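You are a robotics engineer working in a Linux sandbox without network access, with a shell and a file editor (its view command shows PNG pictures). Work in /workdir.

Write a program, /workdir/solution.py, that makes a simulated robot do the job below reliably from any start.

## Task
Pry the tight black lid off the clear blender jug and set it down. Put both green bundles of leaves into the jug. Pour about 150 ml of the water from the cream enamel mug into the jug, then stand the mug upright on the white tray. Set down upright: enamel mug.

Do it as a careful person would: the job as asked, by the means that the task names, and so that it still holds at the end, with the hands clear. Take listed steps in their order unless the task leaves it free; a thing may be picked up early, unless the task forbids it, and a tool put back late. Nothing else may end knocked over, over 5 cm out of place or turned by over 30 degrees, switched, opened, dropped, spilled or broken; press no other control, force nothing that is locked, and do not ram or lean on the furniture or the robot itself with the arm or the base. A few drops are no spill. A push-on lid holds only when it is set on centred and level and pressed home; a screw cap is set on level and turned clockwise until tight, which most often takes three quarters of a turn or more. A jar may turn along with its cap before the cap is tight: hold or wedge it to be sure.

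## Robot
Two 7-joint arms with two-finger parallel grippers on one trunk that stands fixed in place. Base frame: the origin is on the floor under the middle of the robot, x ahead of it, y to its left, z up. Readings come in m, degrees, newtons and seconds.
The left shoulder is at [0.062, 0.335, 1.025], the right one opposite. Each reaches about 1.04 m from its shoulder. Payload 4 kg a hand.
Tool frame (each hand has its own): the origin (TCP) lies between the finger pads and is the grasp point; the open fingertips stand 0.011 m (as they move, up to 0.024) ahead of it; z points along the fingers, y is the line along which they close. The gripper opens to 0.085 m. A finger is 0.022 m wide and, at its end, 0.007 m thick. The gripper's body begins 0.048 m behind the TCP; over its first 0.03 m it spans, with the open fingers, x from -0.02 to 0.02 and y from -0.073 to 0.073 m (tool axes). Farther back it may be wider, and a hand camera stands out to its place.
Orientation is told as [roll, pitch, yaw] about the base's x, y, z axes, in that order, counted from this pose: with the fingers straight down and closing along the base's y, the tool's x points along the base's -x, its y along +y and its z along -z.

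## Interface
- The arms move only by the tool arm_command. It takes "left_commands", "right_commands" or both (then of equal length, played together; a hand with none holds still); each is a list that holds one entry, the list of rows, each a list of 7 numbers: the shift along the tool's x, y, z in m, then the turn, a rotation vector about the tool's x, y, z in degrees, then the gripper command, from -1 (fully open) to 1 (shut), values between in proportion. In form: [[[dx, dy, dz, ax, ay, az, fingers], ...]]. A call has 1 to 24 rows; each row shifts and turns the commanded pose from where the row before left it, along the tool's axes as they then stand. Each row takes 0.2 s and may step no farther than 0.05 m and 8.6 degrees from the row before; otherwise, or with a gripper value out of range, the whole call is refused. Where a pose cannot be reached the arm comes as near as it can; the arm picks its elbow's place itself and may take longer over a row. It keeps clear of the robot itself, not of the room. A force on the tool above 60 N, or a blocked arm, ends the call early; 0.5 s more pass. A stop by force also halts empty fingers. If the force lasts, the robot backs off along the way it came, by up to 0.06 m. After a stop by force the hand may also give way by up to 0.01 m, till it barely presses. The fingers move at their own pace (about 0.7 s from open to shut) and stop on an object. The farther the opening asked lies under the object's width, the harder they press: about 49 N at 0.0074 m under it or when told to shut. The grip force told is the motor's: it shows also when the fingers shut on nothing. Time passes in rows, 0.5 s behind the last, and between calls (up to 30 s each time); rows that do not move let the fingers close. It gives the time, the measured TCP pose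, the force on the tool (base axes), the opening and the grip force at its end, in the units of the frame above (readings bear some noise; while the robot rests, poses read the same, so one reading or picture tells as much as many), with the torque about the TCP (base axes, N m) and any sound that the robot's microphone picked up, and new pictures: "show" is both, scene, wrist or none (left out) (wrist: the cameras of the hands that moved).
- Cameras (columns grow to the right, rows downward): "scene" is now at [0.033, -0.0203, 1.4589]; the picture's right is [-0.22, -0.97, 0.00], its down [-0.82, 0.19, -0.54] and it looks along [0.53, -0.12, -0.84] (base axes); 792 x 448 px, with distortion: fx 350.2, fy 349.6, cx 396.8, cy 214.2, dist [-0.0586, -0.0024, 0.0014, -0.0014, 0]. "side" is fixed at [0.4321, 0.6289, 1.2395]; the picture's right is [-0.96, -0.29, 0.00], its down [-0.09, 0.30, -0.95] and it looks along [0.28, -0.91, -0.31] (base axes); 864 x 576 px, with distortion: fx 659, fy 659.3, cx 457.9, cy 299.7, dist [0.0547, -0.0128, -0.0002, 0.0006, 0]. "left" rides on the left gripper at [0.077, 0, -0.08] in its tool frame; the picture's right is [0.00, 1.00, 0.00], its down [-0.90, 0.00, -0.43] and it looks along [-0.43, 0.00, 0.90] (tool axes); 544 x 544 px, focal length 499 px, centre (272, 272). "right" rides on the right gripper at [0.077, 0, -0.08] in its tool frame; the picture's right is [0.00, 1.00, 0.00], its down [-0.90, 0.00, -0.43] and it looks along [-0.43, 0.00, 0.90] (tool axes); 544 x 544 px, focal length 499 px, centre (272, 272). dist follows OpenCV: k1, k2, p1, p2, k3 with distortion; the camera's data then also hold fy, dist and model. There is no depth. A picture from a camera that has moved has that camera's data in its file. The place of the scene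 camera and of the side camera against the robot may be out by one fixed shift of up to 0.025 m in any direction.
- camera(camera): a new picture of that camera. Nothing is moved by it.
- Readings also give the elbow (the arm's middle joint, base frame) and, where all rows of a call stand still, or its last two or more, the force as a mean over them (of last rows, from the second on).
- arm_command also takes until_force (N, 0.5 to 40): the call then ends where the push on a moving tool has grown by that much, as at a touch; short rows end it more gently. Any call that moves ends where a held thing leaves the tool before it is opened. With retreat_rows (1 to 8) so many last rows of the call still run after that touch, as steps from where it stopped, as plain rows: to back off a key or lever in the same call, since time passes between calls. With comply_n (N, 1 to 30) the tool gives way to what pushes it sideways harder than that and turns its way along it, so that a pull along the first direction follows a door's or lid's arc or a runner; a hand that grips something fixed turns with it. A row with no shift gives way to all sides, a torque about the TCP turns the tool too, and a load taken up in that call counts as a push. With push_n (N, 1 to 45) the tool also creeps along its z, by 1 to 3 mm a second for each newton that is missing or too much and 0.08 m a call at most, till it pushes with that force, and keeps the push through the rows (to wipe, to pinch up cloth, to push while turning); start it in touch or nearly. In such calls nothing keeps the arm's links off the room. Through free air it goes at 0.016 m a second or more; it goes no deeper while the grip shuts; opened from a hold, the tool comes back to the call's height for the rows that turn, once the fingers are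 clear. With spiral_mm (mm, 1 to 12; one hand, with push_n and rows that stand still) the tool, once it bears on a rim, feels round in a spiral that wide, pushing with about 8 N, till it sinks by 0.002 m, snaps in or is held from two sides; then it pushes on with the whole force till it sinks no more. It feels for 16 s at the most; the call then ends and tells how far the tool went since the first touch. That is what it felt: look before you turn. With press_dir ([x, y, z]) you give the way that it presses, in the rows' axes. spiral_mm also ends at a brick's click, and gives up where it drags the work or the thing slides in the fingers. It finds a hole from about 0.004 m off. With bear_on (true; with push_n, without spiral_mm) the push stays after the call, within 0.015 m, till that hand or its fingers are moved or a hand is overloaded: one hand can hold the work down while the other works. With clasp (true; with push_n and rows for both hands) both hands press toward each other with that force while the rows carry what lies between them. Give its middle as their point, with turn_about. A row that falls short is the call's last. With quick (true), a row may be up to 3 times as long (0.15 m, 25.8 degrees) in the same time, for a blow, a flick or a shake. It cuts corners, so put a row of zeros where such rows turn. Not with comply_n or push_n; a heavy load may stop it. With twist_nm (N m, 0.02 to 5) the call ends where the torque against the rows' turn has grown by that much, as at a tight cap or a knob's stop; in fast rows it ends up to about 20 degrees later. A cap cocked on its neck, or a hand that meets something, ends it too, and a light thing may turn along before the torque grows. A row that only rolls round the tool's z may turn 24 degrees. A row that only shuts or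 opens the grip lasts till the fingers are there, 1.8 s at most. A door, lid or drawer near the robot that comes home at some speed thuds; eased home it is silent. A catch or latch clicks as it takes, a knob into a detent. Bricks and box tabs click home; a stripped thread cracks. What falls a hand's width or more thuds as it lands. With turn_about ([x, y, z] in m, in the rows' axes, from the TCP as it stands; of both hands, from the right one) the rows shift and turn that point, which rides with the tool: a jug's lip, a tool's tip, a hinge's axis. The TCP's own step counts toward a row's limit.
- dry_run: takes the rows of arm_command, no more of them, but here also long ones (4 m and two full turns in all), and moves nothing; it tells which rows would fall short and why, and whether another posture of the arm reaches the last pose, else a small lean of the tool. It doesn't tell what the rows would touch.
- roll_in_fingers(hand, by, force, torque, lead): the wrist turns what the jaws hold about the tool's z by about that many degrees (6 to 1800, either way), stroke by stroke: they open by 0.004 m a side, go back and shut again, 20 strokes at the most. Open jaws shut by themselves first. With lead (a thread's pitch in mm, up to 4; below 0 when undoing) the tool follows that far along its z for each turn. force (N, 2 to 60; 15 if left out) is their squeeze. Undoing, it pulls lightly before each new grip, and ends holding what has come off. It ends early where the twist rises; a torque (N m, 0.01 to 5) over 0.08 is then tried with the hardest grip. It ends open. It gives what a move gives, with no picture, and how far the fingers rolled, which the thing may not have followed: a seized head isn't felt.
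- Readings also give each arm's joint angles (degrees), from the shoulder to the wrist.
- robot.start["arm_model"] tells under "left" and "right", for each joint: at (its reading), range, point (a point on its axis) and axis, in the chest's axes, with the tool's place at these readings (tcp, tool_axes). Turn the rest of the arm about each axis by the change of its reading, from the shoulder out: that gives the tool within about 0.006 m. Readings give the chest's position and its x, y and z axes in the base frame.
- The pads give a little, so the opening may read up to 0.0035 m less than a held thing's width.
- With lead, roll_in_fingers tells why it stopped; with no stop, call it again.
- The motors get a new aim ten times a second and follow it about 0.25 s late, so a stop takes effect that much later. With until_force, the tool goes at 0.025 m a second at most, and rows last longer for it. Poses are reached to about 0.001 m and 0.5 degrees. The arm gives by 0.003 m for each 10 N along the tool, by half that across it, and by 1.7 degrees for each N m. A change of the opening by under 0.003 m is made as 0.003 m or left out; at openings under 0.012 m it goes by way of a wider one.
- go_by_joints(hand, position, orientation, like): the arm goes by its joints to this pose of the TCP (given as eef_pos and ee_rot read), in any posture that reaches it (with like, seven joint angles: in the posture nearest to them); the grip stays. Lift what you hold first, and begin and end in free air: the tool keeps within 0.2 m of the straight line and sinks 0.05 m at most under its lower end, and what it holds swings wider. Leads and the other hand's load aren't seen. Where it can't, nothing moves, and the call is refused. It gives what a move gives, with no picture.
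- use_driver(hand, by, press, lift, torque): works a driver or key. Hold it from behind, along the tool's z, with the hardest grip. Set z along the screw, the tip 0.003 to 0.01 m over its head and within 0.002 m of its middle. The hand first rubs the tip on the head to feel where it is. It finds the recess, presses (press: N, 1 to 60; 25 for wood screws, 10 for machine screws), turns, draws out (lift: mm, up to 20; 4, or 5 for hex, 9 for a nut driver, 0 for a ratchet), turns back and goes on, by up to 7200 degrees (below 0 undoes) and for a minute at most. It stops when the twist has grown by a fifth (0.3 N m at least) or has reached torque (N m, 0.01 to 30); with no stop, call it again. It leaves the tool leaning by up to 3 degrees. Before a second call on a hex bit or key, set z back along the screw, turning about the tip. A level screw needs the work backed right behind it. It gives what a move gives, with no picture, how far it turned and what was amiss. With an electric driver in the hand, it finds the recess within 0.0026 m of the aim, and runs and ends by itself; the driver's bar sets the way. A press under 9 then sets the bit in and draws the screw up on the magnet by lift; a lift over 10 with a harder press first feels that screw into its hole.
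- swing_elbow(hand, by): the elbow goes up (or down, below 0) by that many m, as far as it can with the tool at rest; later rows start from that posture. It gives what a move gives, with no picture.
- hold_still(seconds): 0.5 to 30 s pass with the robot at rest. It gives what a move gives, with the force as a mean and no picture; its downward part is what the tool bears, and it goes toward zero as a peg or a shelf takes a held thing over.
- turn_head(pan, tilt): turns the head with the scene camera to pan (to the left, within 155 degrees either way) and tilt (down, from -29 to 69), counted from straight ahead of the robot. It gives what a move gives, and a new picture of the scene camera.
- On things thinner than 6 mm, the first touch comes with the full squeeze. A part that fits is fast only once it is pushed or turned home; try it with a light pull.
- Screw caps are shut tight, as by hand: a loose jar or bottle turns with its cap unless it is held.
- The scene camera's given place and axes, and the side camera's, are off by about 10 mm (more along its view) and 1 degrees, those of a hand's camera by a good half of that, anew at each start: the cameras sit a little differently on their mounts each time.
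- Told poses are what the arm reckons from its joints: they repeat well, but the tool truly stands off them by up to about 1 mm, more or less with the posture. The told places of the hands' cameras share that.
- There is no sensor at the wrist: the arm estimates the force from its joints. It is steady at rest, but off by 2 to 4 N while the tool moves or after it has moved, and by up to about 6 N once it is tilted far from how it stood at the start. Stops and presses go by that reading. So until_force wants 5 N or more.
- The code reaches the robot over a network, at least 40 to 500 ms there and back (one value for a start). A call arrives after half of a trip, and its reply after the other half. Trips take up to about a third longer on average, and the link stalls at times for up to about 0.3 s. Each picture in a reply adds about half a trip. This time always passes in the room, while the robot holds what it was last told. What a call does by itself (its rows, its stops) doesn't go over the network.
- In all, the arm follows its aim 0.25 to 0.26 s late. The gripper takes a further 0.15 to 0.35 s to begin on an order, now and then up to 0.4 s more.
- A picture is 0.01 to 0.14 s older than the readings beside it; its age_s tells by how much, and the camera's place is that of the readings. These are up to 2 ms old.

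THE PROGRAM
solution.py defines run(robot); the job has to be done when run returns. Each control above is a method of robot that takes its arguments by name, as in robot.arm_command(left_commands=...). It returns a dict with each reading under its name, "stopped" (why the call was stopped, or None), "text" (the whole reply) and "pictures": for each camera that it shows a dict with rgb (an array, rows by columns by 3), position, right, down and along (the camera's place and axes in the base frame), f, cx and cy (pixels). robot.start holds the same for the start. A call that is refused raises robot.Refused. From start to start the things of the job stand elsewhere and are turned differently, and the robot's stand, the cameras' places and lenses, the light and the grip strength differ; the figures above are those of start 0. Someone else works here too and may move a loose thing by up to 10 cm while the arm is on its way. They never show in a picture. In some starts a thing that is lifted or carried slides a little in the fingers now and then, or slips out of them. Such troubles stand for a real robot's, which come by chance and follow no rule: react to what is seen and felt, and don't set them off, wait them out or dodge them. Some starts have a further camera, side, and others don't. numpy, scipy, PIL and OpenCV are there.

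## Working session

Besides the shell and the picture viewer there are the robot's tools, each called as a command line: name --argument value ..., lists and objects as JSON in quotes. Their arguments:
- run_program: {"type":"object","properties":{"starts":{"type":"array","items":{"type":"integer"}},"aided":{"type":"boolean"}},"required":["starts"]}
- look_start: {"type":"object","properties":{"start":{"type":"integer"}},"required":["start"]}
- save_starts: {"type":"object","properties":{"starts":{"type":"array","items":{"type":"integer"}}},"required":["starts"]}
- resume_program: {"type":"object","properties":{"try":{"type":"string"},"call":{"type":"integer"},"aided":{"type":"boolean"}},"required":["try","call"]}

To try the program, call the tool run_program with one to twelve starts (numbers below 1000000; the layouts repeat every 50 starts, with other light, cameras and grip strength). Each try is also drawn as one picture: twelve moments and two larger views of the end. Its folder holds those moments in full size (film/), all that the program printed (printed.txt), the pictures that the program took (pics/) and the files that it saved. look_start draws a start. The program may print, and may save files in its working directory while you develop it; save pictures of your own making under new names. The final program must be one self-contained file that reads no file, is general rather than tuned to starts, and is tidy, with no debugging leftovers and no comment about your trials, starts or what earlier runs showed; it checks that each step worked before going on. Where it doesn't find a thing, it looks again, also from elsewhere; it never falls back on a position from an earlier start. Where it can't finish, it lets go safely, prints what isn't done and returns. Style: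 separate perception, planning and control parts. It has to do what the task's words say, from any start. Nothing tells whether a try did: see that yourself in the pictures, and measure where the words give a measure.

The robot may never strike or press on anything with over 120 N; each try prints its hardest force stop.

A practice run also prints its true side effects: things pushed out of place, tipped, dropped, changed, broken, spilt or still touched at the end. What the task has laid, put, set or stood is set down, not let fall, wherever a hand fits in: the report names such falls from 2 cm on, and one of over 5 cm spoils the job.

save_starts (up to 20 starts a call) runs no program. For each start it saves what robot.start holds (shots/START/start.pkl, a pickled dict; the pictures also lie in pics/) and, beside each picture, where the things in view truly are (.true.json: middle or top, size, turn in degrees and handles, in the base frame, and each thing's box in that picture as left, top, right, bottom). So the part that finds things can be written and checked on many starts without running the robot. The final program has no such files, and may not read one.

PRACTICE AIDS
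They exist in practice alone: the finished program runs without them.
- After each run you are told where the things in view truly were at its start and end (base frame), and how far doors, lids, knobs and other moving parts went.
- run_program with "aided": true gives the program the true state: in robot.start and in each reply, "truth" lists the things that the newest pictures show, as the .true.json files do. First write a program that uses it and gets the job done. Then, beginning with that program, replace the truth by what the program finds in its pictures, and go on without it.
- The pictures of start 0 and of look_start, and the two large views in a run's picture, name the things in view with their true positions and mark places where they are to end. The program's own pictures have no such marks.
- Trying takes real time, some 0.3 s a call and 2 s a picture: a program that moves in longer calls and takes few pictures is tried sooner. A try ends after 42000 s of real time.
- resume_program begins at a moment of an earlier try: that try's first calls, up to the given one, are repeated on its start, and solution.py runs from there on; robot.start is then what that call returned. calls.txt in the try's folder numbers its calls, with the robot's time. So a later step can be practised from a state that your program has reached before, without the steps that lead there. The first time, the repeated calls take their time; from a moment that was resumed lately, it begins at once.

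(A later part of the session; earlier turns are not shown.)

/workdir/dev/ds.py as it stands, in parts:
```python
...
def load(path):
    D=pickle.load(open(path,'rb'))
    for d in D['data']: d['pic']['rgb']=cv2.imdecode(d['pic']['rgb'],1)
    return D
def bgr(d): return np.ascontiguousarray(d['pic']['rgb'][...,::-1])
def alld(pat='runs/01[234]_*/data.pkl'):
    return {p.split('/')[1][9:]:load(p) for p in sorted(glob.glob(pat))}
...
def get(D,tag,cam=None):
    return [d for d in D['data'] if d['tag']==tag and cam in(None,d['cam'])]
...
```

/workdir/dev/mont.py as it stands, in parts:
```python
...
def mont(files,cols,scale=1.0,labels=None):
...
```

```bash
cd /workdir && cat src/d_plan.py
```

```text
# ======================================================================================
# Planning: solids, the arm's model and path search
# ======================================================================================

@dataclass
class Box:
    pose: np.ndarray
    half: np.ndarray

    @classmethod
    def between(cls, low, high):
        low, high = np.array(low), np.array(high)
        return cls(make_pose((low + high) / 2), (high - low) / 2)

    def distance(self, points):
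        excess = np.abs((points - self.pose[:3, 3]) @ self.pose[:3, :3]) - self.half
        outside = np.maximum(excess, 0)
        deepest = np.maximum(np.maximum(excess[:, 0], excess[:, 1]), excess[:, 2])
        return np.sqrt(np.einsum("ij,ij->i", outside, outside)) + np.minimum(deepest, 0)


@dataclass
class Rod:
    start: np.ndarray
    end: np.ndarray
    radius: float

    def distance(self, points):
        span = np.subtract(self.end, self.start)
        offset = points - self.start
        offset = offset - np.clip(offset @ span / (span @ span), 0, 1)[:, None] * span
        return np.sqrt(np.einsum("ij,ij->i", offset, offset)) - self.radius


@dataclass
class Lathe:
    """A wall round an upright axis; its profile is a rod in (radius, height)."""
    axis: np.ndarray
    profile: Rod

    def distance(self, points):
        radius = np.hypot(points[:, 0] - self.axis[0], points[:, 1] - self.axis[1])
        return self.profile.distance(np.column_stack([radius, points[:, 2]]))


def clearance(centres, radii, solids):
    """Least distance from sets of balls (..., balls, 3) to the solids."""
    points = centres.reshape(-1, 3)
    nearest = np.full(len(points), 1.0)
    for solid in solids:
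        np.minimum(nearest, solid.distance(points), out=nearest)
    return (nearest.reshape(centres.shape[:-1]) - radii).min(axis=-1)


def fingertip_reach(opening):
    """How far the fingertips stand ahead of the TCP; they swing forward as they close."""
    return np.sqrt(0.0572 ** 2 - (0.0376 - (FULL_OPENING - opening) / 2) ** 2) - 0.0321


def hand_balls(opening):
    """Balls (x, y, z, radius) in the tool frame that cover gripper, camera and wrist."""
    tip, pad = fingertip_reach(opening), opening / 2
    finger = [(0.007, pad + 0.004, tip - 0.004, 0.0045), (0.006, pad + 0.005, tip - 0.014, 0.0055),
              (0.005, pad + 0.0075, tip - 0.026, 0.0075), (0.004, pad + 0.012, tip - 0.039, 0.0115),
              (0.005, pad + 0.021, tip - 0.051, 0.012), (0.004, pad / 2 + 0.036, -0.056, 0.015),
              (0.0, 0.052, -0.078, 0.02), (0.0, 0.02, -0.072, 0.021)]
    balls = {(x * a, y * b, z, r) for x, y, z, r in finger for a in (1, -1) for b in (1, -1)}
    body = [(0, 0, -0.105, 0.041), (0, 0, -0.14, 0.046), (0, 0, -0.18, 0.052),
            (0, 0, -0.225, 0.054), (0, 0, -0.268, 0.058), (0, 0, -0.309, 0.068),
            (0.083, 0, -0.093, 0.025), (0.055, 0, -0.11, 0.018),
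            (0.055, 0.025, -0.165, 0.028), (0.055, -0.025, -0.165, 0.028)]
    return np.array(sorted(balls) + body)


def carried(balls, pose):
    """Balls of a thing, restated in the frame in which the thing has this pose."""
    return np.column_stack([transform(pose, balls[:, :3]), balls[:, 3]])


class Arm:
    """Kinematics of one arm. All methods take whole arrays of postures or poses."""

    SWIVELS = np.radians([-75, -50, -25, 0, 25, 50, 75])
    LINK_RADIUS = 0.066
    LEVER = 0.3                # metres that count as much as one radian

    def __init__(self, model, chest):
        self.low, self.high = np.array(model["range"], float).T
        self.points, self.axes = np.array(model["point"]) + chest, unit(model["axis"])
        axes = Rotation.from_matrix(np.transpose(model["tool_axes"])).as_matrix()
        self.tool = make_pose(np.array(model["tcp"]) + chest, axes)
        self.points, self.axes, self.tool = self.forward(-np.array(model["at"], float))
        self.shoulder = self.points[1]

    def forward(self, joints):
        """A point on each joint's axis, the axes, and the tool's pose."""
        angles = np.radians(joints)[..., None, None]
        frame = np.broadcast_to(np.eye(4), joints.shape[:-1] + (4, 4))
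        points, axes = [], []
        for index, (point, axis) in enumerate(zip(self.points, self.axes)):
            points.append(frame[..., :3, :3] @ point + frame[..., :3, 3])
            axes.append(frame[..., :3, :3] @ axis)
            twist = np.zeros((4, 4))
            twist[:3, :3] = np.cross(np.eye(3), axis)
            twist[:3, 3] = np.cross(point, axis)
            angle = angles[..., index, :, :]
            frame = frame @ (np.eye(4) + np.sin(angle) * twist + (1 - np.cos(angle)) * (twist @ twist))
        return np.stack(points, -2), np.stack(axes, -2), frame @ self.tool

    def postures(self, poses):
        """Rough postures (poses, choices, 7) with various elbow places and both wrist bends."""
        upper, fore, hand = np.diff([*self.points[[1, 3, 5], 2], self.tool[2, 3]])
        reach = (poses[:, :3, 3] - hand * poses[:, :3, 2] - self.shoulder)[:, None]
        length = np.clip(np.linalg.norm(reach, axis=-1, keepdims=True), 0.15, upper + fore - 1e-4)
        line = unit(reach)
        aside = unit(np.cross(UP, line))
        outward = (np.cos(self.SWIVELS)[:, None] * np.cross(line, aside)
                   + np.sin(self.SWIVELS)[:, None] * aside)
        lift = np.arccos((upper ** 2 + length ** 2 - fore ** 2) / (2 * upper * length))
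        bend = np.arccos((length ** 2 - upper ** 2 - fore ** 2) / (2 * upper * fore))
        hinge = np.cross(outward, line)

        def link_axes(angle):
            along = np.cos(angle) * line + np.sin(angle) * outward
            return np.stack([np.cross(hinge, along), hinge, along], -1)

        def ball_joint(axes):
            return np.degrees(np.stack([np.arctan2(axes[..., 1, 2], axes[..., 0, 2]),
                                        np.arccos(np.clip(axes[..., 2, 2], -1, 1)),
                                        np.arctan2(axes[..., 2, 1], -axes[..., 2, 0])], -1))

        def mirrored(angles):
            return wrap(angles * [1, -1, 1] + [180, 0, 180])

        shoulder = ball_joint(link_axes(lift))
        shoulder = np.where(np.abs(shoulder[..., 2:]) > 120, mirrored(shoulder), shoulder)
        elbow = np.broadcast_to(np.degrees(bend), shoulder[..., :1].shape)
        wrist = ball_joint(np.swapaxes(link_axes(lift - bend), -1, -2)
                           @ poses[:, None, :3, :3] @ self.tool[:3, :3].T)
        branches = [np.concatenate([shoulder, elbow, angles], -1) for angles in (wrist, mirrored(wrist))]
        return np.concatenate(branches, 1) * np.round(self.axes[:, 1] + self.axes[:, 2])

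    def converge(self, joints, poses, rounds):
        """Least joint motion toward the poses, as the robot makes it; also what is left."""
        for _ in range(rounds):
            points, axes, tool = self.forward(joints)
            error = np.concatenate([poses[..., :3, 3] - tool[..., :3, 3],
                                    self.LEVER * turn_between(tool, poses)], -1)
            columns = np.concatenate([np.cross(axes, tool[..., None, :3, 3] - points),
                                      self.LEVER * axes], -1)
            gram = np.swapaxes(columns, -1, -2) @ columns + 1e-5 * np.eye(6)
            change = (columns @ np.linalg.solve(gram, error[..., None]))[..., 0]
            joints = joints + np.clip(np.degrees(change), -25, 25)
        return joints, np.linalg.norm(error, axis=-1)

    def track(self, joints, paths):
        """Postures along the paths (n, steps, 4, 4), and the worst miss on each."""
        postures, miss = [], 0
        for index in range(paths.shape[1]):
            joints, error = self.converge(joints, paths[:, index], 2 if index else 4)
            postures.append(joints)
            miss = np.maximum(miss, error)
        return np.stack(postures, 1), miss

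    def slack(self, joints):
        """Degrees to the nearest joint limit; the elbow also has to stay bent."""
        room = np.minimum(joints - self.low, self.high - joints).min(axis=-1)
        return np.minimum(room, joints[..., 3] - 10)

    def strain(self, joints):
        """How far postures are from the easy ones, with the elbow up and ahead."""
        return (((joints[..., 2] / 150) ** 2 + (joints[..., 4] / 250) ** 2)
                + np.clip(10 - joints[..., 1], 0, None) / 60)

    def link_clearance(self, points, solids):
        shares = np.array([0.25, 0.5, 0.75, 1.0])[:, None]
        shoulder, elbow, wrist = (points[..., None, index, :] for index in (1, 3, 5))
        centres = np.concatenate([shoulder + shares[1:] * (elbow - shoulder),
                                  elbow + shares[:3] * (wrist - elbow)], -2)
        return clearance(centres, self.LINK_RADIUS, solids)

    def solids(self, joints, opening):
        """This arm as an obstacle to the other."""
        points, _, tool = self.forward(joints)
        tip, pad = fingertip_reach(opening), opening / 2
        rods = [((0, 0, -0.309), (0, 0, -0.105), 0.055), ((0, -0.05, -0.07), (0, 0.05, -0.07), 0.025),
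                ((0.08, 0, -0.09), (0.05, 0, -0.165), 0.035),
                ((0, pad, tip - 0.012), (0, pad + 0.015, -0.04), 0.016),
                ((0, -pad, tip - 0.012), (0, -pad - 0.015, -0.04), 0.016)]
        return ([Rod(points[1], points[3], 0.07), Rod(points[3], points[5], 0.07)]
                + [Rod(*transform(tool, np.array([a, b])), radius) for a, b, radius in rods])


@dataclass
class Option:
    """One way to do a step: the tool's key poses, how little it is liked, and its details."""
    keys: list
    cost: float = 0.0
    detail: object = None


@dataclass
class Plan:
    """An option that the arm can follow, from the posture first to the posture last."""
    keys: list
    cost: float
    detail: object
    first: np.ndarray
    last: np.ndarray


def shortfall(value, wanted):
    return np.clip(1 - value / wanted, 0, None)


def search(arm, joints, options, balls, solids, from_here=False, most=600):
    """The options that can be followed without a collision, as plans, the best first.

    Each option begins in a posture of its own, or with from_here in the given one."""
    if not options:
        return []
    keys = np.array([option.keys for option in options])
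    wrists = keys[..., :3, 3] - 0.309 * keys[..., :3, 2]
    chosen = np.flatnonzero(np.linalg.norm(wrists - arm.shoulder, axis=-1).max(axis=1) < 0.732)
    if not len(chosen):
        return []
    paths = densify(keys[chosen], 0.025, 8)
    room = clearance(transform(paths, balls[:, :3]), balls[:, 3], solids)
    cost = np.array([options[index].cost for index in chosen]) + shortfall(room.min(axis=1), 0.015)
    free = np.flatnonzero(room.min(axis=1) > 0)
    if not len(free):
        return []

    starts = np.tile(joints, (len(free), 1, 1)) if from_here else arm.postures(paths[free, 0])
    owner, starts = np.repeat(free, starts.shape[1]), starts.reshape(-1, 7)
    cost = cost[owner] + np.abs(starts - joints).mean(axis=1) / 150 + arm.strain(starts)
    trial = np.flatnonzero(arm.slack(starts) > (-90 if from_here else 6))
    rank = cost[trial] + 1.5 * shortfall(arm.slack(starts[trial]), 30) ** 2
    trial = trial[np.argsort(rank)]

    plans = {}
    for batch in np.split(trial, range(most, len(trial), most)):
        if plans or not len(batch):
            break
        postures, miss = arm.track(starts[batch], paths[owner[batch]])
        slack = arm.slack(postures)
        slack = (slack[:, 1:] if from_here else slack).min(axis=1)
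        room = arm.link_clearance(arm.forward(postures)[0], solids).min(axis=1)
        total = cost[batch] + 1.5 * shortfall(slack, 30) ** 2 + 1.5 * shortfall(room, 0.06) ** 2
        for index in np.argsort(total):
            number = chosen[owner[batch[index]]]
            if miss[index] < 0.008 and slack[index] > 4 and room[index] > 0 and number not in plans:
                option = options[number]
                plans[number] = Plan(option.keys, total[index], option.detail,
                                     postures[index, 0], postures[index, -1])
    return list(plans.values())


def find_route(arm, start, goal, balls, solids, random):
    """Postures that lead from start to goal in free air, by way of two others; or None."""
    shares = np.linspace(0, 1, 13)[1:, None]
    best = np.linspace(start, goal, 4)[None]
    for spread in (0, 15, 35, 20, 10, 5):
        routes = np.repeat(best, 80 if spread else 1, axis=0)
        noise = random.normal(0, spread, (len(routes) - 1, 3, 7))
        routes[1:, 1:3] += noise[:, :1] * 0.8 + noise[:, 1:] * 0.6
        routes[:, 1:3] = np.clip(routes[:, 1:3], arm.low + 6, arm.high - 6)
        legs = np.diff(routes, axis=1)
        postures = (routes[:, :3, None] + shares * legs[:, :, None]).reshape(len(routes), -1, 7)
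        points, _, tools = arm.forward(postures)
        room = np.minimum(clearance(transform(tools, balls[:, :3]), balls[:, 3], solids),
                          arm.link_clearance(points, solids))
        travel = np.linalg.norm(np.diff(tools[..., :3, 3], axis=1), axis=-1)
        cost = (30 * (shortfall(room[:, 1:], 0.05) ** 2 * (travel + 0.003)).sum(axis=1)
                + travel.sum(axis=1) + np.linalg.norm(legs, axis=-1).sum(axis=1) / 300
                + 100 * np.clip(-room.min(axis=1), 0, None))
        index = np.argmin(cost)
        best, room = routes[index][None], room[index]
        if not spread and room.min() > min(0.035, room[0] - 0.002, room[-1] - 0.002):
            return [start, goal]
    return list(best[0]) if room.min() > min(0.005, room[0] - 0.001, room[-1] - 0.001) else None
```

```bash
cd /workdir && cat src/f_ctrl.py dev/collect.py dev/ds.py dev/mont.py
```

```text
# ======================================================================================
# Control
# ======================================================================================

class Link:
    """The robot's calls, its newest readings and the sounds that it has heard."""

    def __init__(self, robot):
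        self.robot, self.readings, self.sounds = robot, robot.start, []

    def call(self, name, **arguments):
        try:
            reply = getattr(self.robot, name)(**arguments)
        except self.robot.Refused as refusal:
            raise Failed(f"{name} was refused: {refusal}") from None
        if "left_eef_pos" in reply:
            self.readings = reply
        if reply.get("heard"):
            self.sounds.append(str(reply["heard"]))
        return reply

    def wait(self, seconds):
        self.call("hold_still", seconds=seconds)


class Hand:
    """One arm with its gripper and camera. It keeps track of the commanded pose, its aim."""

    LEVEL_DOWN = np.diag([-1.0, 1.0, -1.0])        # the tool's axes at roll = pitch = yaw = 0

    def __init__(self, link, side):
        self.link, self.side = link, side
        self.arm = Arm(link.readings["arm_model"][side], np.array(link.readings["chest position"]))
        self.aim, self.opening = self.pose, FULL_OPENING
        self.mount_error = np.eye(4)

    def read(self, name):
        return np.array(self.link.readings[f"{self.side}_{name}"], float)

    @property
    def pose(self):
        axes = Rotation.from_euler("xyz", self.read("ee_rot"), degrees=True).as_matrix()
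        return make_pose(self.read("eef_pos"), axes @ self.LEVEL_DOWN)

    @property
    def joints(self):
        return self.read("joint angles")

    @property
    def gap(self):
        return float(self.read("finger_gap"))

    @property
    def squeeze(self):
        return float(self.read("grip_force"))

    def view(self):
        return View(self.link.call("camera", camera=self.side)["pictures"][self.side], self.mount_error)

    def send(self, steps, **options):
        """Play rows of six numbers. Returns whether a touch that was asked for ended them."""
        fingers = float(np.clip(1 - 2 * self.opening / FULL_OPENING, -1, 1))
        rows = [[*map(float, step), fingers] for step in steps]
        reply = self.link.call("arm_command", **{f"{self.side}_commands": [rows]}, **options)
        stop = reply["stopped"]
        short = any("out of reach" in key for key in reply)
        if stop or short:
            self.aim = self.pose
        if stop and "left the tool" in stop:
            raise Slipped("it slipped out of the fingers")
        if short or (stop and "as was asked" not in stop):
            raise Failed(stop or f"the {self.side} arm fell short of a pose")
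        return bool(stop)

    def move(self, *keys, step=0.03, turn_step=6.0, **options):
        """Go straight from key pose to key pose; step and turn_step, per row, set the pace."""
        poses = densify(np.array([self.aim, *keys]), step, turn_step)
        changes = np.linalg.inv(poses[:-1]) @ poses[1:]
        steps = np.column_stack([changes[:, :3, 3],
                                 Rotation.from_matrix(changes[:, :3, :3]).as_rotvec(degrees=True)])
        for first in range(0, len(steps), 24):
            self.aim = poses[min(first + 24, len(steps))]
            if self.send(steps[first:first + 24], **options):
                return True
        return False

    def settle(self, pose):
        """In free air, take out what the tool stands off this pose."""
        distance, angle = separation(self.pose, pose)
        if distance > 0.0012 or angle > 0.8:
            self.aim = self.pose
            self.move(pose, step=0.01, turn_step=3)
        self.aim = pose

    def set_opening(self, opening):
        self.opening = opening
        self.send([np.zeros(6)])

    def go_by_joints(self, route, pose):
        """Follow a route of postures in short hops, so that the arm keeps to it."""
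        hops = []
        for start, end in zip(route, route[1:]):
            count = int(np.abs(end - start).max() // 70) + 1
            hops += [(joints, self.arm.forward(joints)[2])
                     for joints in np.linspace(start, end, count + 1)[1:]]
        hops[-1] = (route[-1], pose)
        for joints, target in hops:
            angles = Rotation.from_matrix(target[:3, :3] @ self.LEVEL_DOWN).as_euler("xyz", degrees=True)
            reply = self.link.call("go_by_joints", hand=self.side, position=target[:3, 3].tolist(),
                                   orientation=angles.tolist(), like=joints.tolist())
            self.aim = self.pose if reply["stopped"] else target
            if reply["stopped"]:
                raise (Slipped if "left the tool" in reply["stopped"] else Failed)(reply["stopped"])

import pickle,warnings
warnings.simplefilter('ignore')
def run(robot):
    link=Link(robot);H={s:Hand(link,s) for s in('left','right')};rnd=np.random.default_rng(0)
    data=[];T={}
    def note(o):
        for t in o.get('truth') or []:
            k=t['name']
            if 'bundle' in k: k+=str(round(t.get('centre')[2],3))
            T[k]=t
    note(robot.start)
    def keep(tag,cam,o):
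        note(o);p=dict(o['pictures'][cam]);p['rgb']=cv2.imencode('.png',p['rgb'])[1]
        data.append(dict(tag=tag,cam=cam,pic=p,truth=o.get('truth'),read={k:v for k,v in link.readings.items() if k not in('pictures','text','truth','arm_model')}))
    def snap(tag,cam): keep(tag,cam,link.call('camera',camera=cam))
    room=[Box.between([0.5,-2,0],[1.2,2,0.99]),Box.between([0.53,-2,0],[1.2,-0.45,1.25]),Box.between([-0.25,-0.5,0],[0.25,0.5,0.77]),Rod(np.array([-0.03,0,0.7]),np.array([-0.03,0,1.5]),0.09)]
    def go(s,opts,solids):
        h=H[s];o=H['left' if s=='right' else 'right'];so=solids+o.arm.solids(o.joints,o.gap);b=hand_balls(h.opening)
        for pl in search(h.arm,h.joints,opts,b,so)[:3]:
            r=find_route(h.arm,h.joints,pl.first,b,so,rnd)
            if r is None: print('no route');continue
            try: h.go_by_joints(r,pl.keys[0])
            except Failed as e: print('FAILED',e,np.round(r));continue
            return pl
        print('NO PLAN',s)
    def looks(target,dists,dips,azs=range(-90,91,15)):
        out=[]
        for d,dip,az in itertools.product(dists,dips,azs):
            R=tool_axes(az,dip-20);eye=np.array(target)-d*heading(az,dip)
            out.append(Option([make_pose(eye-R@[0.077,0,-0.08],R)],abs(dip-dips[0])/30+abs(d-dists[0])*5))
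        return out
    park={s:make_pose([0.24,y*0.9,1.08],tool_axes(y*72,45)) for s,y in(('left',1),('right',-1))}
    for s in('right','left'):
        go(s,[Option([park[s]])],room)
        for g in(0.085,0.06,0.025,0.0):
            H[s].set_opening(g);snap(f'cal',s)
        H[s].set_opening(0.085)
    for pan,tilt in((-5,42),):
        keep('scene','scene',link.call('turn_head',pan=pan,tilt=tilt))
    note(link.call('turn_head',pan=-30,tilt=30));tea=[np.array(T[k]['centre'])+d for k,d in(('pandan tea box',0),('oven door',[0.047,0.181,0]),('oven heat dial',[0.07,0.463,0]),('oven timer',[0.07,0.463,0])) if k in T][0];T['tea']=tea;fx=tea[0]-0.135;oy=tea[1]+0.04
    go('right',[Option([make_pose([0.49,-0.22,1.13],tool_axes(az,30))]) for az in (-20,)],room);snap('survey','right')
    j=T['blender jug'];J=np.array(j['centre'])-0.0235*heading(j['yaw'])
    so=[Box.between([fx,-2,0],[1.2,2,0.85]),Box.between([fx+0.42,-2,0],[2,2,2]),Box.between([fx+0.02,-2,0],[1.2,oy+0.01,1.25]),Rod(at_height(J,0.8),at_height(J,0.92),0.09)]+room[2:]
    go('right',looks(at_height(J,0.96),(0.27,0.23),(85,75,65)),so);snap('jug','right')
    go('right',looks(at_height(J,0.96),(0.3,),(55,)),so);snap('jug2','right')
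    go('right',[Option([park['right']])],so)
    t=T['draining tray'];C=np.array(t.get('top',t.get('centre')))
    go('left',looks(C,(0.52,0.46),(75,65,55)),so);snap('tray','left')
    B=np.mean([v['centre'] for k,v in T.items() if 'bundle' in k],0)
    go('left',looks(B,(0.27,0.23),(85,75,65)),so);snap('bundles','left')
    m=T['enamel cup'];M=np.array(m['centre'])-0.014*heading(m['yaw'])
    go('left',looks(at_height(M,0.85),(0.22,0.19),(85,75,65)),so);snap('mug','left')
    go('left',looks(at_height(M,0.85),(0.45,),(65,55)),so);snap('mug2','left')
    pickle.dump(dict(data=data,T=T,model=robot.start['arm_model']),open('data.pkl','wb'))
import pickle,cv2,numpy as np,glob,sys
sys.path.insert(0,'/workdir/dev')
from mont import mont
def load(path):
    D=pickle.load(open(path,'rb'))
    for d in D['data']: d['pic']['rgb']=cv2.imdecode(d['pic']['rgb'],1)
    return D
def bgr(d): return np.ascontiguousarray(d['pic']['rgb'][...,::-1])
def alld(pat='runs/01[234]_*/data.pkl'):
    return {p.split('/')[1][9:]:load(p) for p in sorted(glob.glob(pat))}
def src(*names):
    return ''.join(open(f).read() for f in sorted(glob.glob('/workdir/src/[a-z]_*.py')) if f.split('/')[-1][0] in names)
def get(D,tag,cam=None):
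    return [d for d in D['data'] if d['tag']==tag and cam in(None,d['cam'])]
def toolpose(d,G):
    s=d['cam'];r=d['read']
    return G['make_pose'](r[s+'_eef_pos'],G['Rotation'].from_euler('xyz',r[s+'_ee_rot'],degrees=True).as_matrix()@np.diag([-1.,1,-1]))
def calib(D,G,idx=(1,)):
    return {c:G['fit_mount_error']([(d['pic'],toolpose(d,G),d['read'][c+'_finger_gap']) for i,d in enumerate(get(D,'cal',c)) if i in idx]) for c in('left','right')}
def truths(D):
    T=D['T'];h=lambda a:np.array([np.cos(np.radians(a)),np.sin(np.radians(a))])
    j=T['blender jug'];m=T['enamel cup'];t=T['draining tray']
    J=np.array(T['blender rotor']['centre'][:2]) if 'blender rotor' in T else np.array(T['blender lid']['centre'][:2]) if 'blender lid' in T else np.array(j['centre'][:2])-0.0232*h(j['yaw'])
    return dict(J=J,jy=j['yaw'],M=np.array(m['centre'][:2])-0.014*h(m['yaw']),my=m['yaw'],C=np.array(t.get('top',t.get('centre'))[:2]),ty=t['yaw'],B=[v for k,v in T.items() if 'bundle' in k],tea=np.array(T['tea'] if 'tea' in T else T['pandan tea box']['centre']))
import sys,cv2,numpy as np
def mont(files,cols,scale=1.0,labels=None):
    ims=[cv2.imread(f) if isinstance(f,str) else f for f in files]
    ims=[cv2.resize(i,None,fx=scale,fy=scale,interpolation=cv2.INTER_AREA if scale<1 else cv2.INTER_CUBIC) for i in ims]
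    h=max(i.shape[0] for i in ims);w=max(i.shape[1] for i in ims)
    rows=(len(ims)+cols-1)//cols
    M=np.zeros((rows*h,cols*w,3),np.uint8)
    for k,i in enumerate(ims):
        i=i.copy()
        if labels: cv2.putText(i,str(labels[k]),(4,16),0,0.55,(0,255,255),2)
        M[k//cols*h:k//cols*h+i.shape[0],k%cols*w:k%cols*w+i.shape[1]]=i
    return M
if __name__=='__main__':
    out,cols,scale=sys.argv[1],int(sys.argv[2]),float(sys.argv[3])
    fs=sys.argv[4:]
    cv2.imwrite(out,mont(fs,cols,scale,[ '/'.join([f.split('/')[-3] if len(f.split('/'))>2 else '',f.split('/')[-1][:-4]]) for f in fs]))
```

```bash
cd /workdir && cat > /tmp/m1.py <<'E'
import sys;sys.path.insert(0,'dev')
from ds import *
A=alld('runs/01[34]_*/data.pkl')
print(list(A))
ks=list(A)[:6]
cv2.imwrite('dev/m1.jpg',mont([bgr(get(A[k],'scene')[0]) for k in ks],2,1.0,ks))
D=A[ks[0]]
cv2.imwrite('dev/m2.jpg',mont([bgr(d) for d in D['data'] if d['tag'] not in('cal','scene')],4,0.75,[d['tag'] for d in D['data'] if d['tag'] not in('cal','scene')]))
for k,v in D['T'].items(): print(k,v)
E
python3 /tmp/m1.py
```

```text
['0', '4', '7', '106', '163', '214', '267', '319', '372', '423', '474', '51', '527', '579', '8']
blender jug {'name': 'blender jug', 'centre': [0.616, -0.455, 0.853], 'size': [0.165, 0.112, 0.185], 'yaw': -33.0, 'tilt': 0, 'foot_top_z': [0.76, 0.945]}
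pandan bundle0.787 {'name': 'pandan bundle', 'centre': [0.804, 0.024, 0.787], 'size': [0.15, 0.05, 0.05], 'yaw': -176.0, 'tilt': 17, 'foot_top_z': [0.754, 0.82]}
pandan bundle0.783 {'name': 'pandan bundle', 'centre': [0.806, -0.036, 0.783], 'size': [0.15, 0.05, 0.05], 'yaw': -168.0, 'tilt': 35, 'foot_top_z': [0.74, 0.825]}
enamel cup {'name': 'enamel cup', 'centre': [0.596, 0.069, 0.805], 'size': [0.108, 0.08, 0.09], 'yaw': 178.0, 'tilt': 0, 'foot_top_z': [0.76, 0.85]}
draining tray {'name': 'draining tray', 'top': [0.814, -0.113, 0.764], 'size': [0.222, 0.362], 'yaw': -176.0}
blender lid {'name': 'blender lid', 'centre': [0.596, -0.442, 0.963], 'size': [0.122, 0.122, 0.036], 'yaw': -33.0, 'tilt': 0, 'foot_top_z': [0.945, 0.981]}
pandan tea box {'name': 'pandan tea box', 'centre': [0.655, -0.615, 1.197], 'size': [0.1, 0.06, 0.055], 'yaw': 0.0, 'tilt': 1, 'foot_top_z': [1.169, 1.225]}
oven heat dial {'name': 'oven heat dial', 'centre': [0.585, -1.078, 1.03], 'handles': [[0.581, -1.078, 1.03]], 'moves': 'turns', 'axis': [1.0, 0.0, 0.0], 'pivot': [0.6, -1.078, 1.03], 'now': 0.0, 'shut_open': [0.0, 270.0]}
oven door {'name': 'oven door', 'centre': [0.608, -0.796, 0.981], 'handles': [[0.564, -0.795, 1.138]], 'moves': 'turns', 'axis': [0.0, -1.0, 0.0], 'pivot': [0.609, -0.85, 0.79], 'now': 0.0, 'shut_open': [0.0, 88.0]}
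oven timer {'name': 'oven timer', 'centre': [0.585, -1.078, 0.9], 'handles': [[0.581, -1.078, 0.9]], 'moves': 'turns', 'axis': [1.0, 0.0, 0.0], 'pivot': [0.6, -1.078, 0.9], 'now': 0.0, 'shut_open': [0.0, 270.0]}
blender rotor {'name': 'blender rotor', 'centre': [0.596, -0.442, 0.783], 'moves': 'turns', 'axis': [0.0, 0.0, 1.0], 'pivot': [0.596, -0.442, 0.783], 'now': -0.0, 'shut_open': [0.0, 360.0]}
waffle maker cord {'name': 'waffle maker cord', 'centre': [0.898, -0.519, 0.942], 'corners': [[0.958, -0.348, 0.789], [0.885, -0.699, 1.209], [0.885, -0.699, 1.209], [0.96, -0.347, 0.804]], 'top_z': 1.209}
waffle maker {'name': 'waffle maker', 'centre': [0.775, -0.73, 1.204], 'size': [0.196, 0.24, 0.07], 'yaw': -90.0, 'tilt': 0, 'foot_top_z': [1.169, 1.239]}
waffle maker lid {'name': 'waffle maker lid', 'centre': [0.778, -0.73, 1.251], 'handles': [[0.652, -0.73, 1.247]], 'moves': 'turns', 'axis': [0.0, 1.0, 0.0], 'pivot': [0.883, -0.73, 1.227], 'now': -0.0, 'shut_open': [0.0, 95.0]}
wooden tray {'name': 'wooden tray', 'centre': [0.76, 0.301, 0.795], 'size': [0.26, 0.18, 0.07], 'yaw': 0.0, 'tilt': 0, 'foot_top_z': [0.76, 0.83]}
sideboard top drawer {'name': 'sideboard top drawer', 'centre': [0.694, -0.075, 0.587], 'handles': [[0.52, -0.075, 0.695]], 'moves': 'slides', 'axis': [-1.0, 0.0, 0.0], 'now': 0.0, 'shut_open': [0.0, 0.28]}
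waffle maker plug {'name': 'waffle maker plug', 'centre': [0.968, -0.35, 0.901], 'size': [0.042, 0.042, 0.041], 'yaw': -90.0, 'tilt': 90, 'foot_top_z': [0.88, 0.922]}
waffle maker socket switch {'name': 'waffle maker socket switch', 'centre': [0.97, -0.381, 0.926], 'handles': [[0.965, -0.381, 0.919]], 'moves': 'turns', 'axis': [0.0, -1.0, 0.0], 'pivot': [0.97, -0.381, 0.926], 'now': -7.0, 'shut_open': [-7.0, 7.0]}
```

View /workdir/dev/m1.jpg

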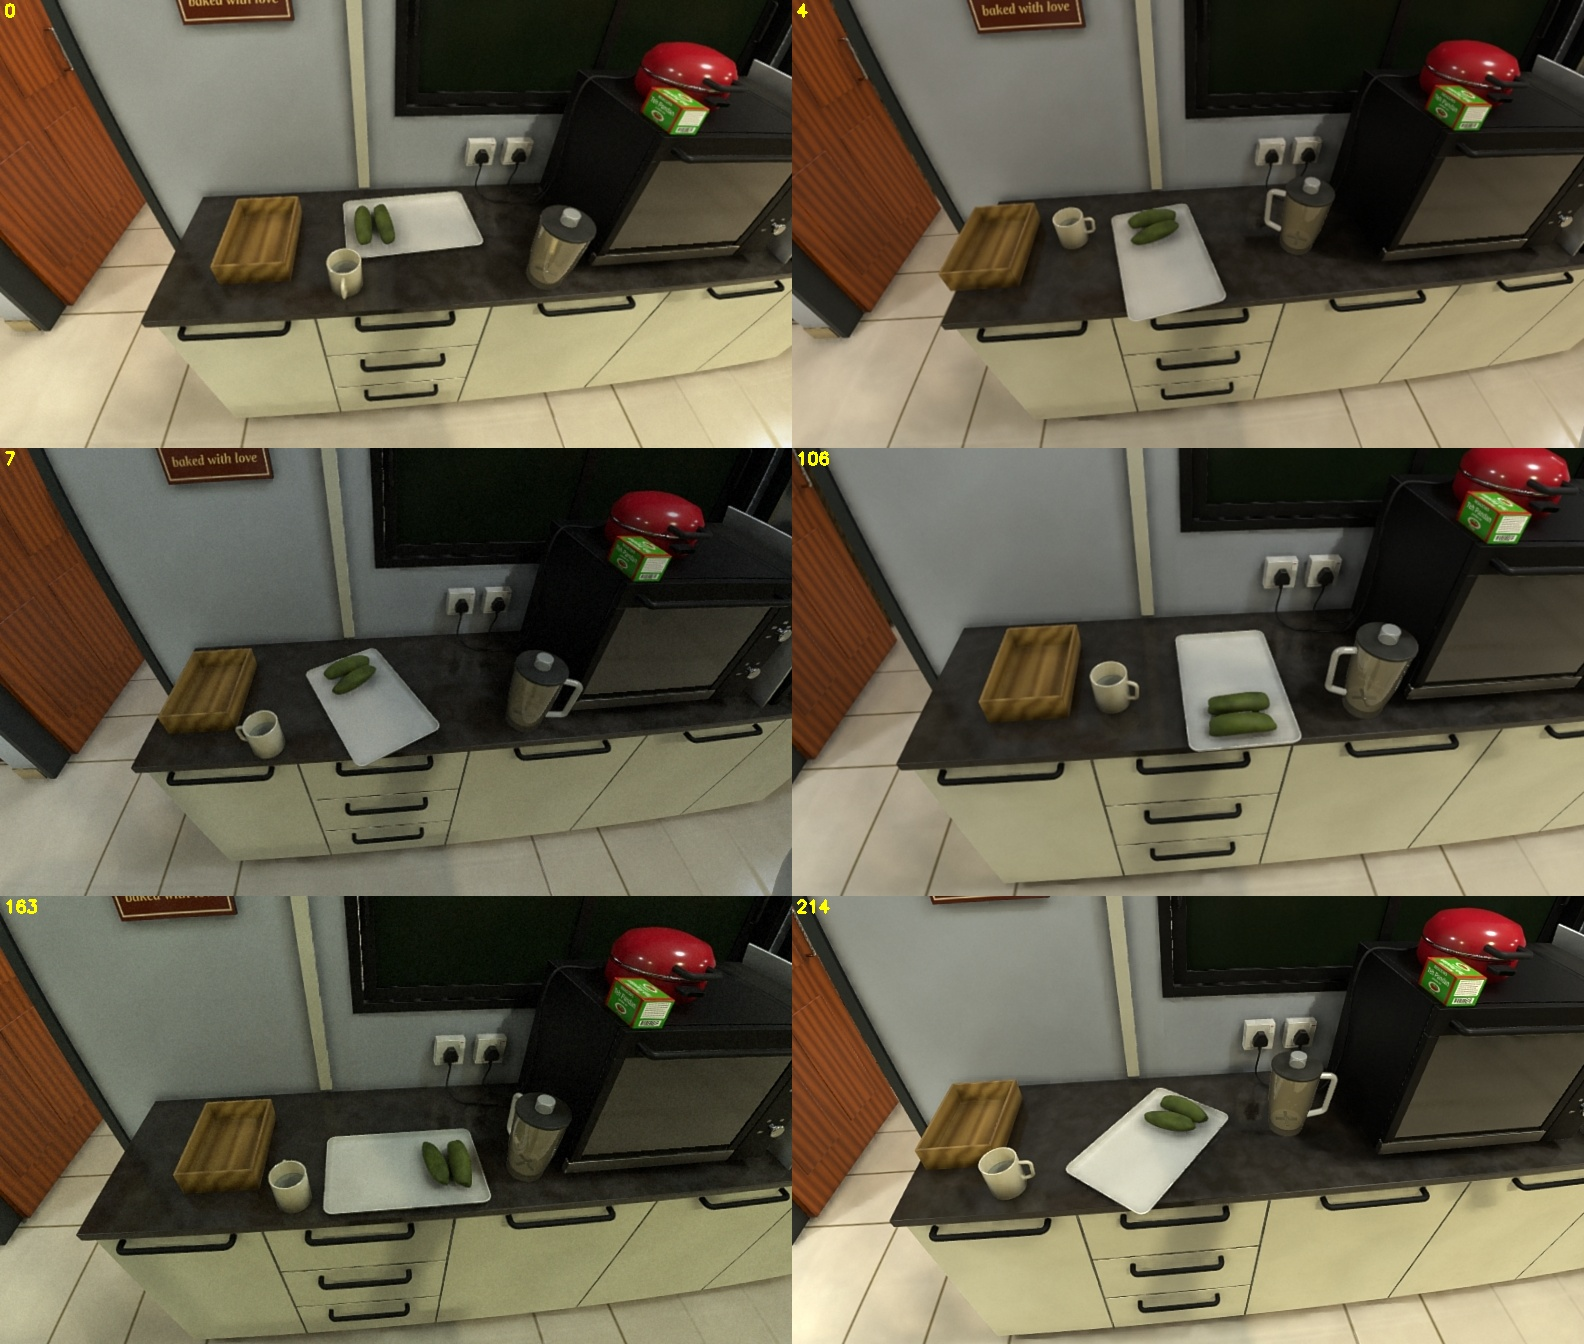

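View /workdir/dev/m2.jpg

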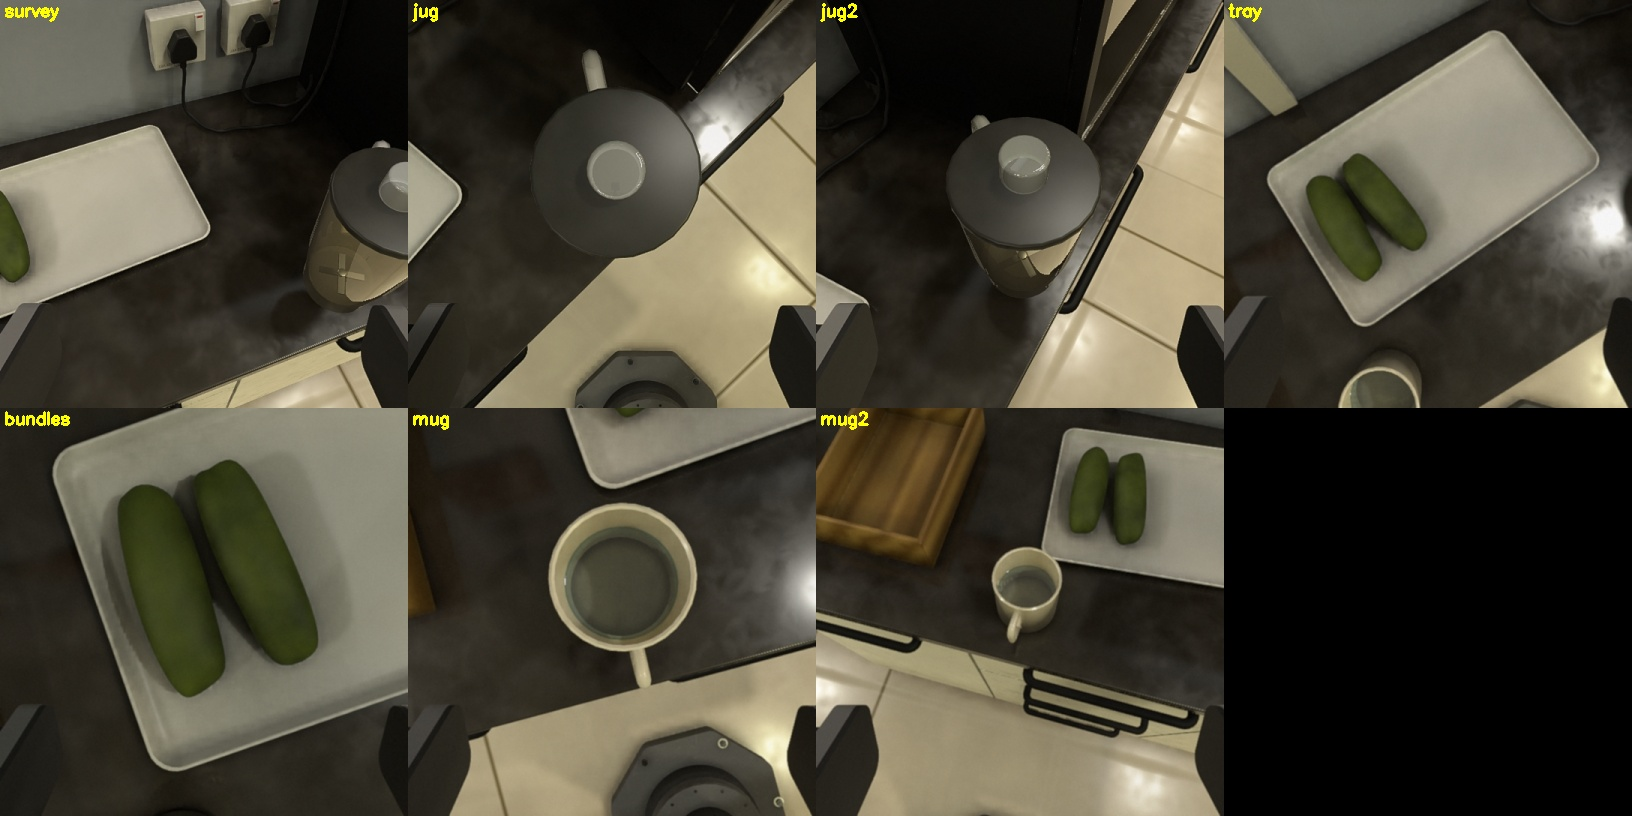

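```bash
cd /workdir && cat > /tmp/m1.py <<'E'
import sys;sys.path.insert(0,'dev')
from ds import *
import json
A=alld('runs/01[34]_*/data.pkl')
ks=list(A)
g=lambda im:np.uint8(255*(im/255.)**0.55)
cv2.imwrite('dev/m1.jpg',mont([g(bgr(get(A[k],'survey')[0])) for k in ks],5,0.62,ks))
cv2.imwrite('dev/m2.jpg',mont([bgr(get(A[k],'jug')[0]) for k in ks],5,0.62,ks))
S=set()
for f in sorted(glob.glob('shots/*/pics/*scene*.true.json')):
    J=json.load(open(f));J=J if isinstance(J,list) else J.get('things',J)
    d={t['name']:t for t in J}
    print(f.split('/')[1],[(d[k].get('centre'),d[k].get('yaw')) for k in('wooden tray','pandan tea box') if k in d])
E
python3 /tmp/m1.py
```

```text
0 [([0.655, -0.615, 1.197], 0.0)]
1 [([0.655, -0.515, 1.197], 0.0)]
10 [([0.655, -0.565, 1.197], 0.0)]
11 []
12 [([0.655, -0.565, 1.197], 0.0)]
13 [([0.655, -0.515, 1.197], 0.0)]
14 [([0.705, -0.565, 1.197], 0.0)]
15 [([0.655, -0.565, 1.197], 0.0)]
16 [([0.655, -0.615, 1.197], 0.0)]
17 [([0.655, -0.565, 1.197], 0.0)]
18 [([0.655, -0.615, 1.197], 0.0)]
19 [([0.655, -0.565, 1.197], 0.0)]
2 []
20 [([0.655, -0.615, 1.197], 0.0)]
21 [([0.655, -0.565, 1.197], 0.0)]
22 []
23 []
24 [([0.655, -0.515, 1.197], 0.0)]
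25 [([0.655, -0.565, 1.197], 0.0)]
26 []
27 [([0.655, -0.615, 1.197], 0.0)]
28 []
29 [([0.655, -0.615, 1.197], 0.0)]
3 [([0.655, -0.565, 1.197], 0.0)]
4 [([0.655, -0.615, 1.197], 0.0)]
5 [([0.655, -0.565, 1.197], 0.0)]
6 [([0.705, -0.615, 1.197], 0.0)]
7 [([0.655, -0.565, 1.197], 0.0)]
8 []
9 [([0.655, -0.515, 1.197], 0.0)]
```

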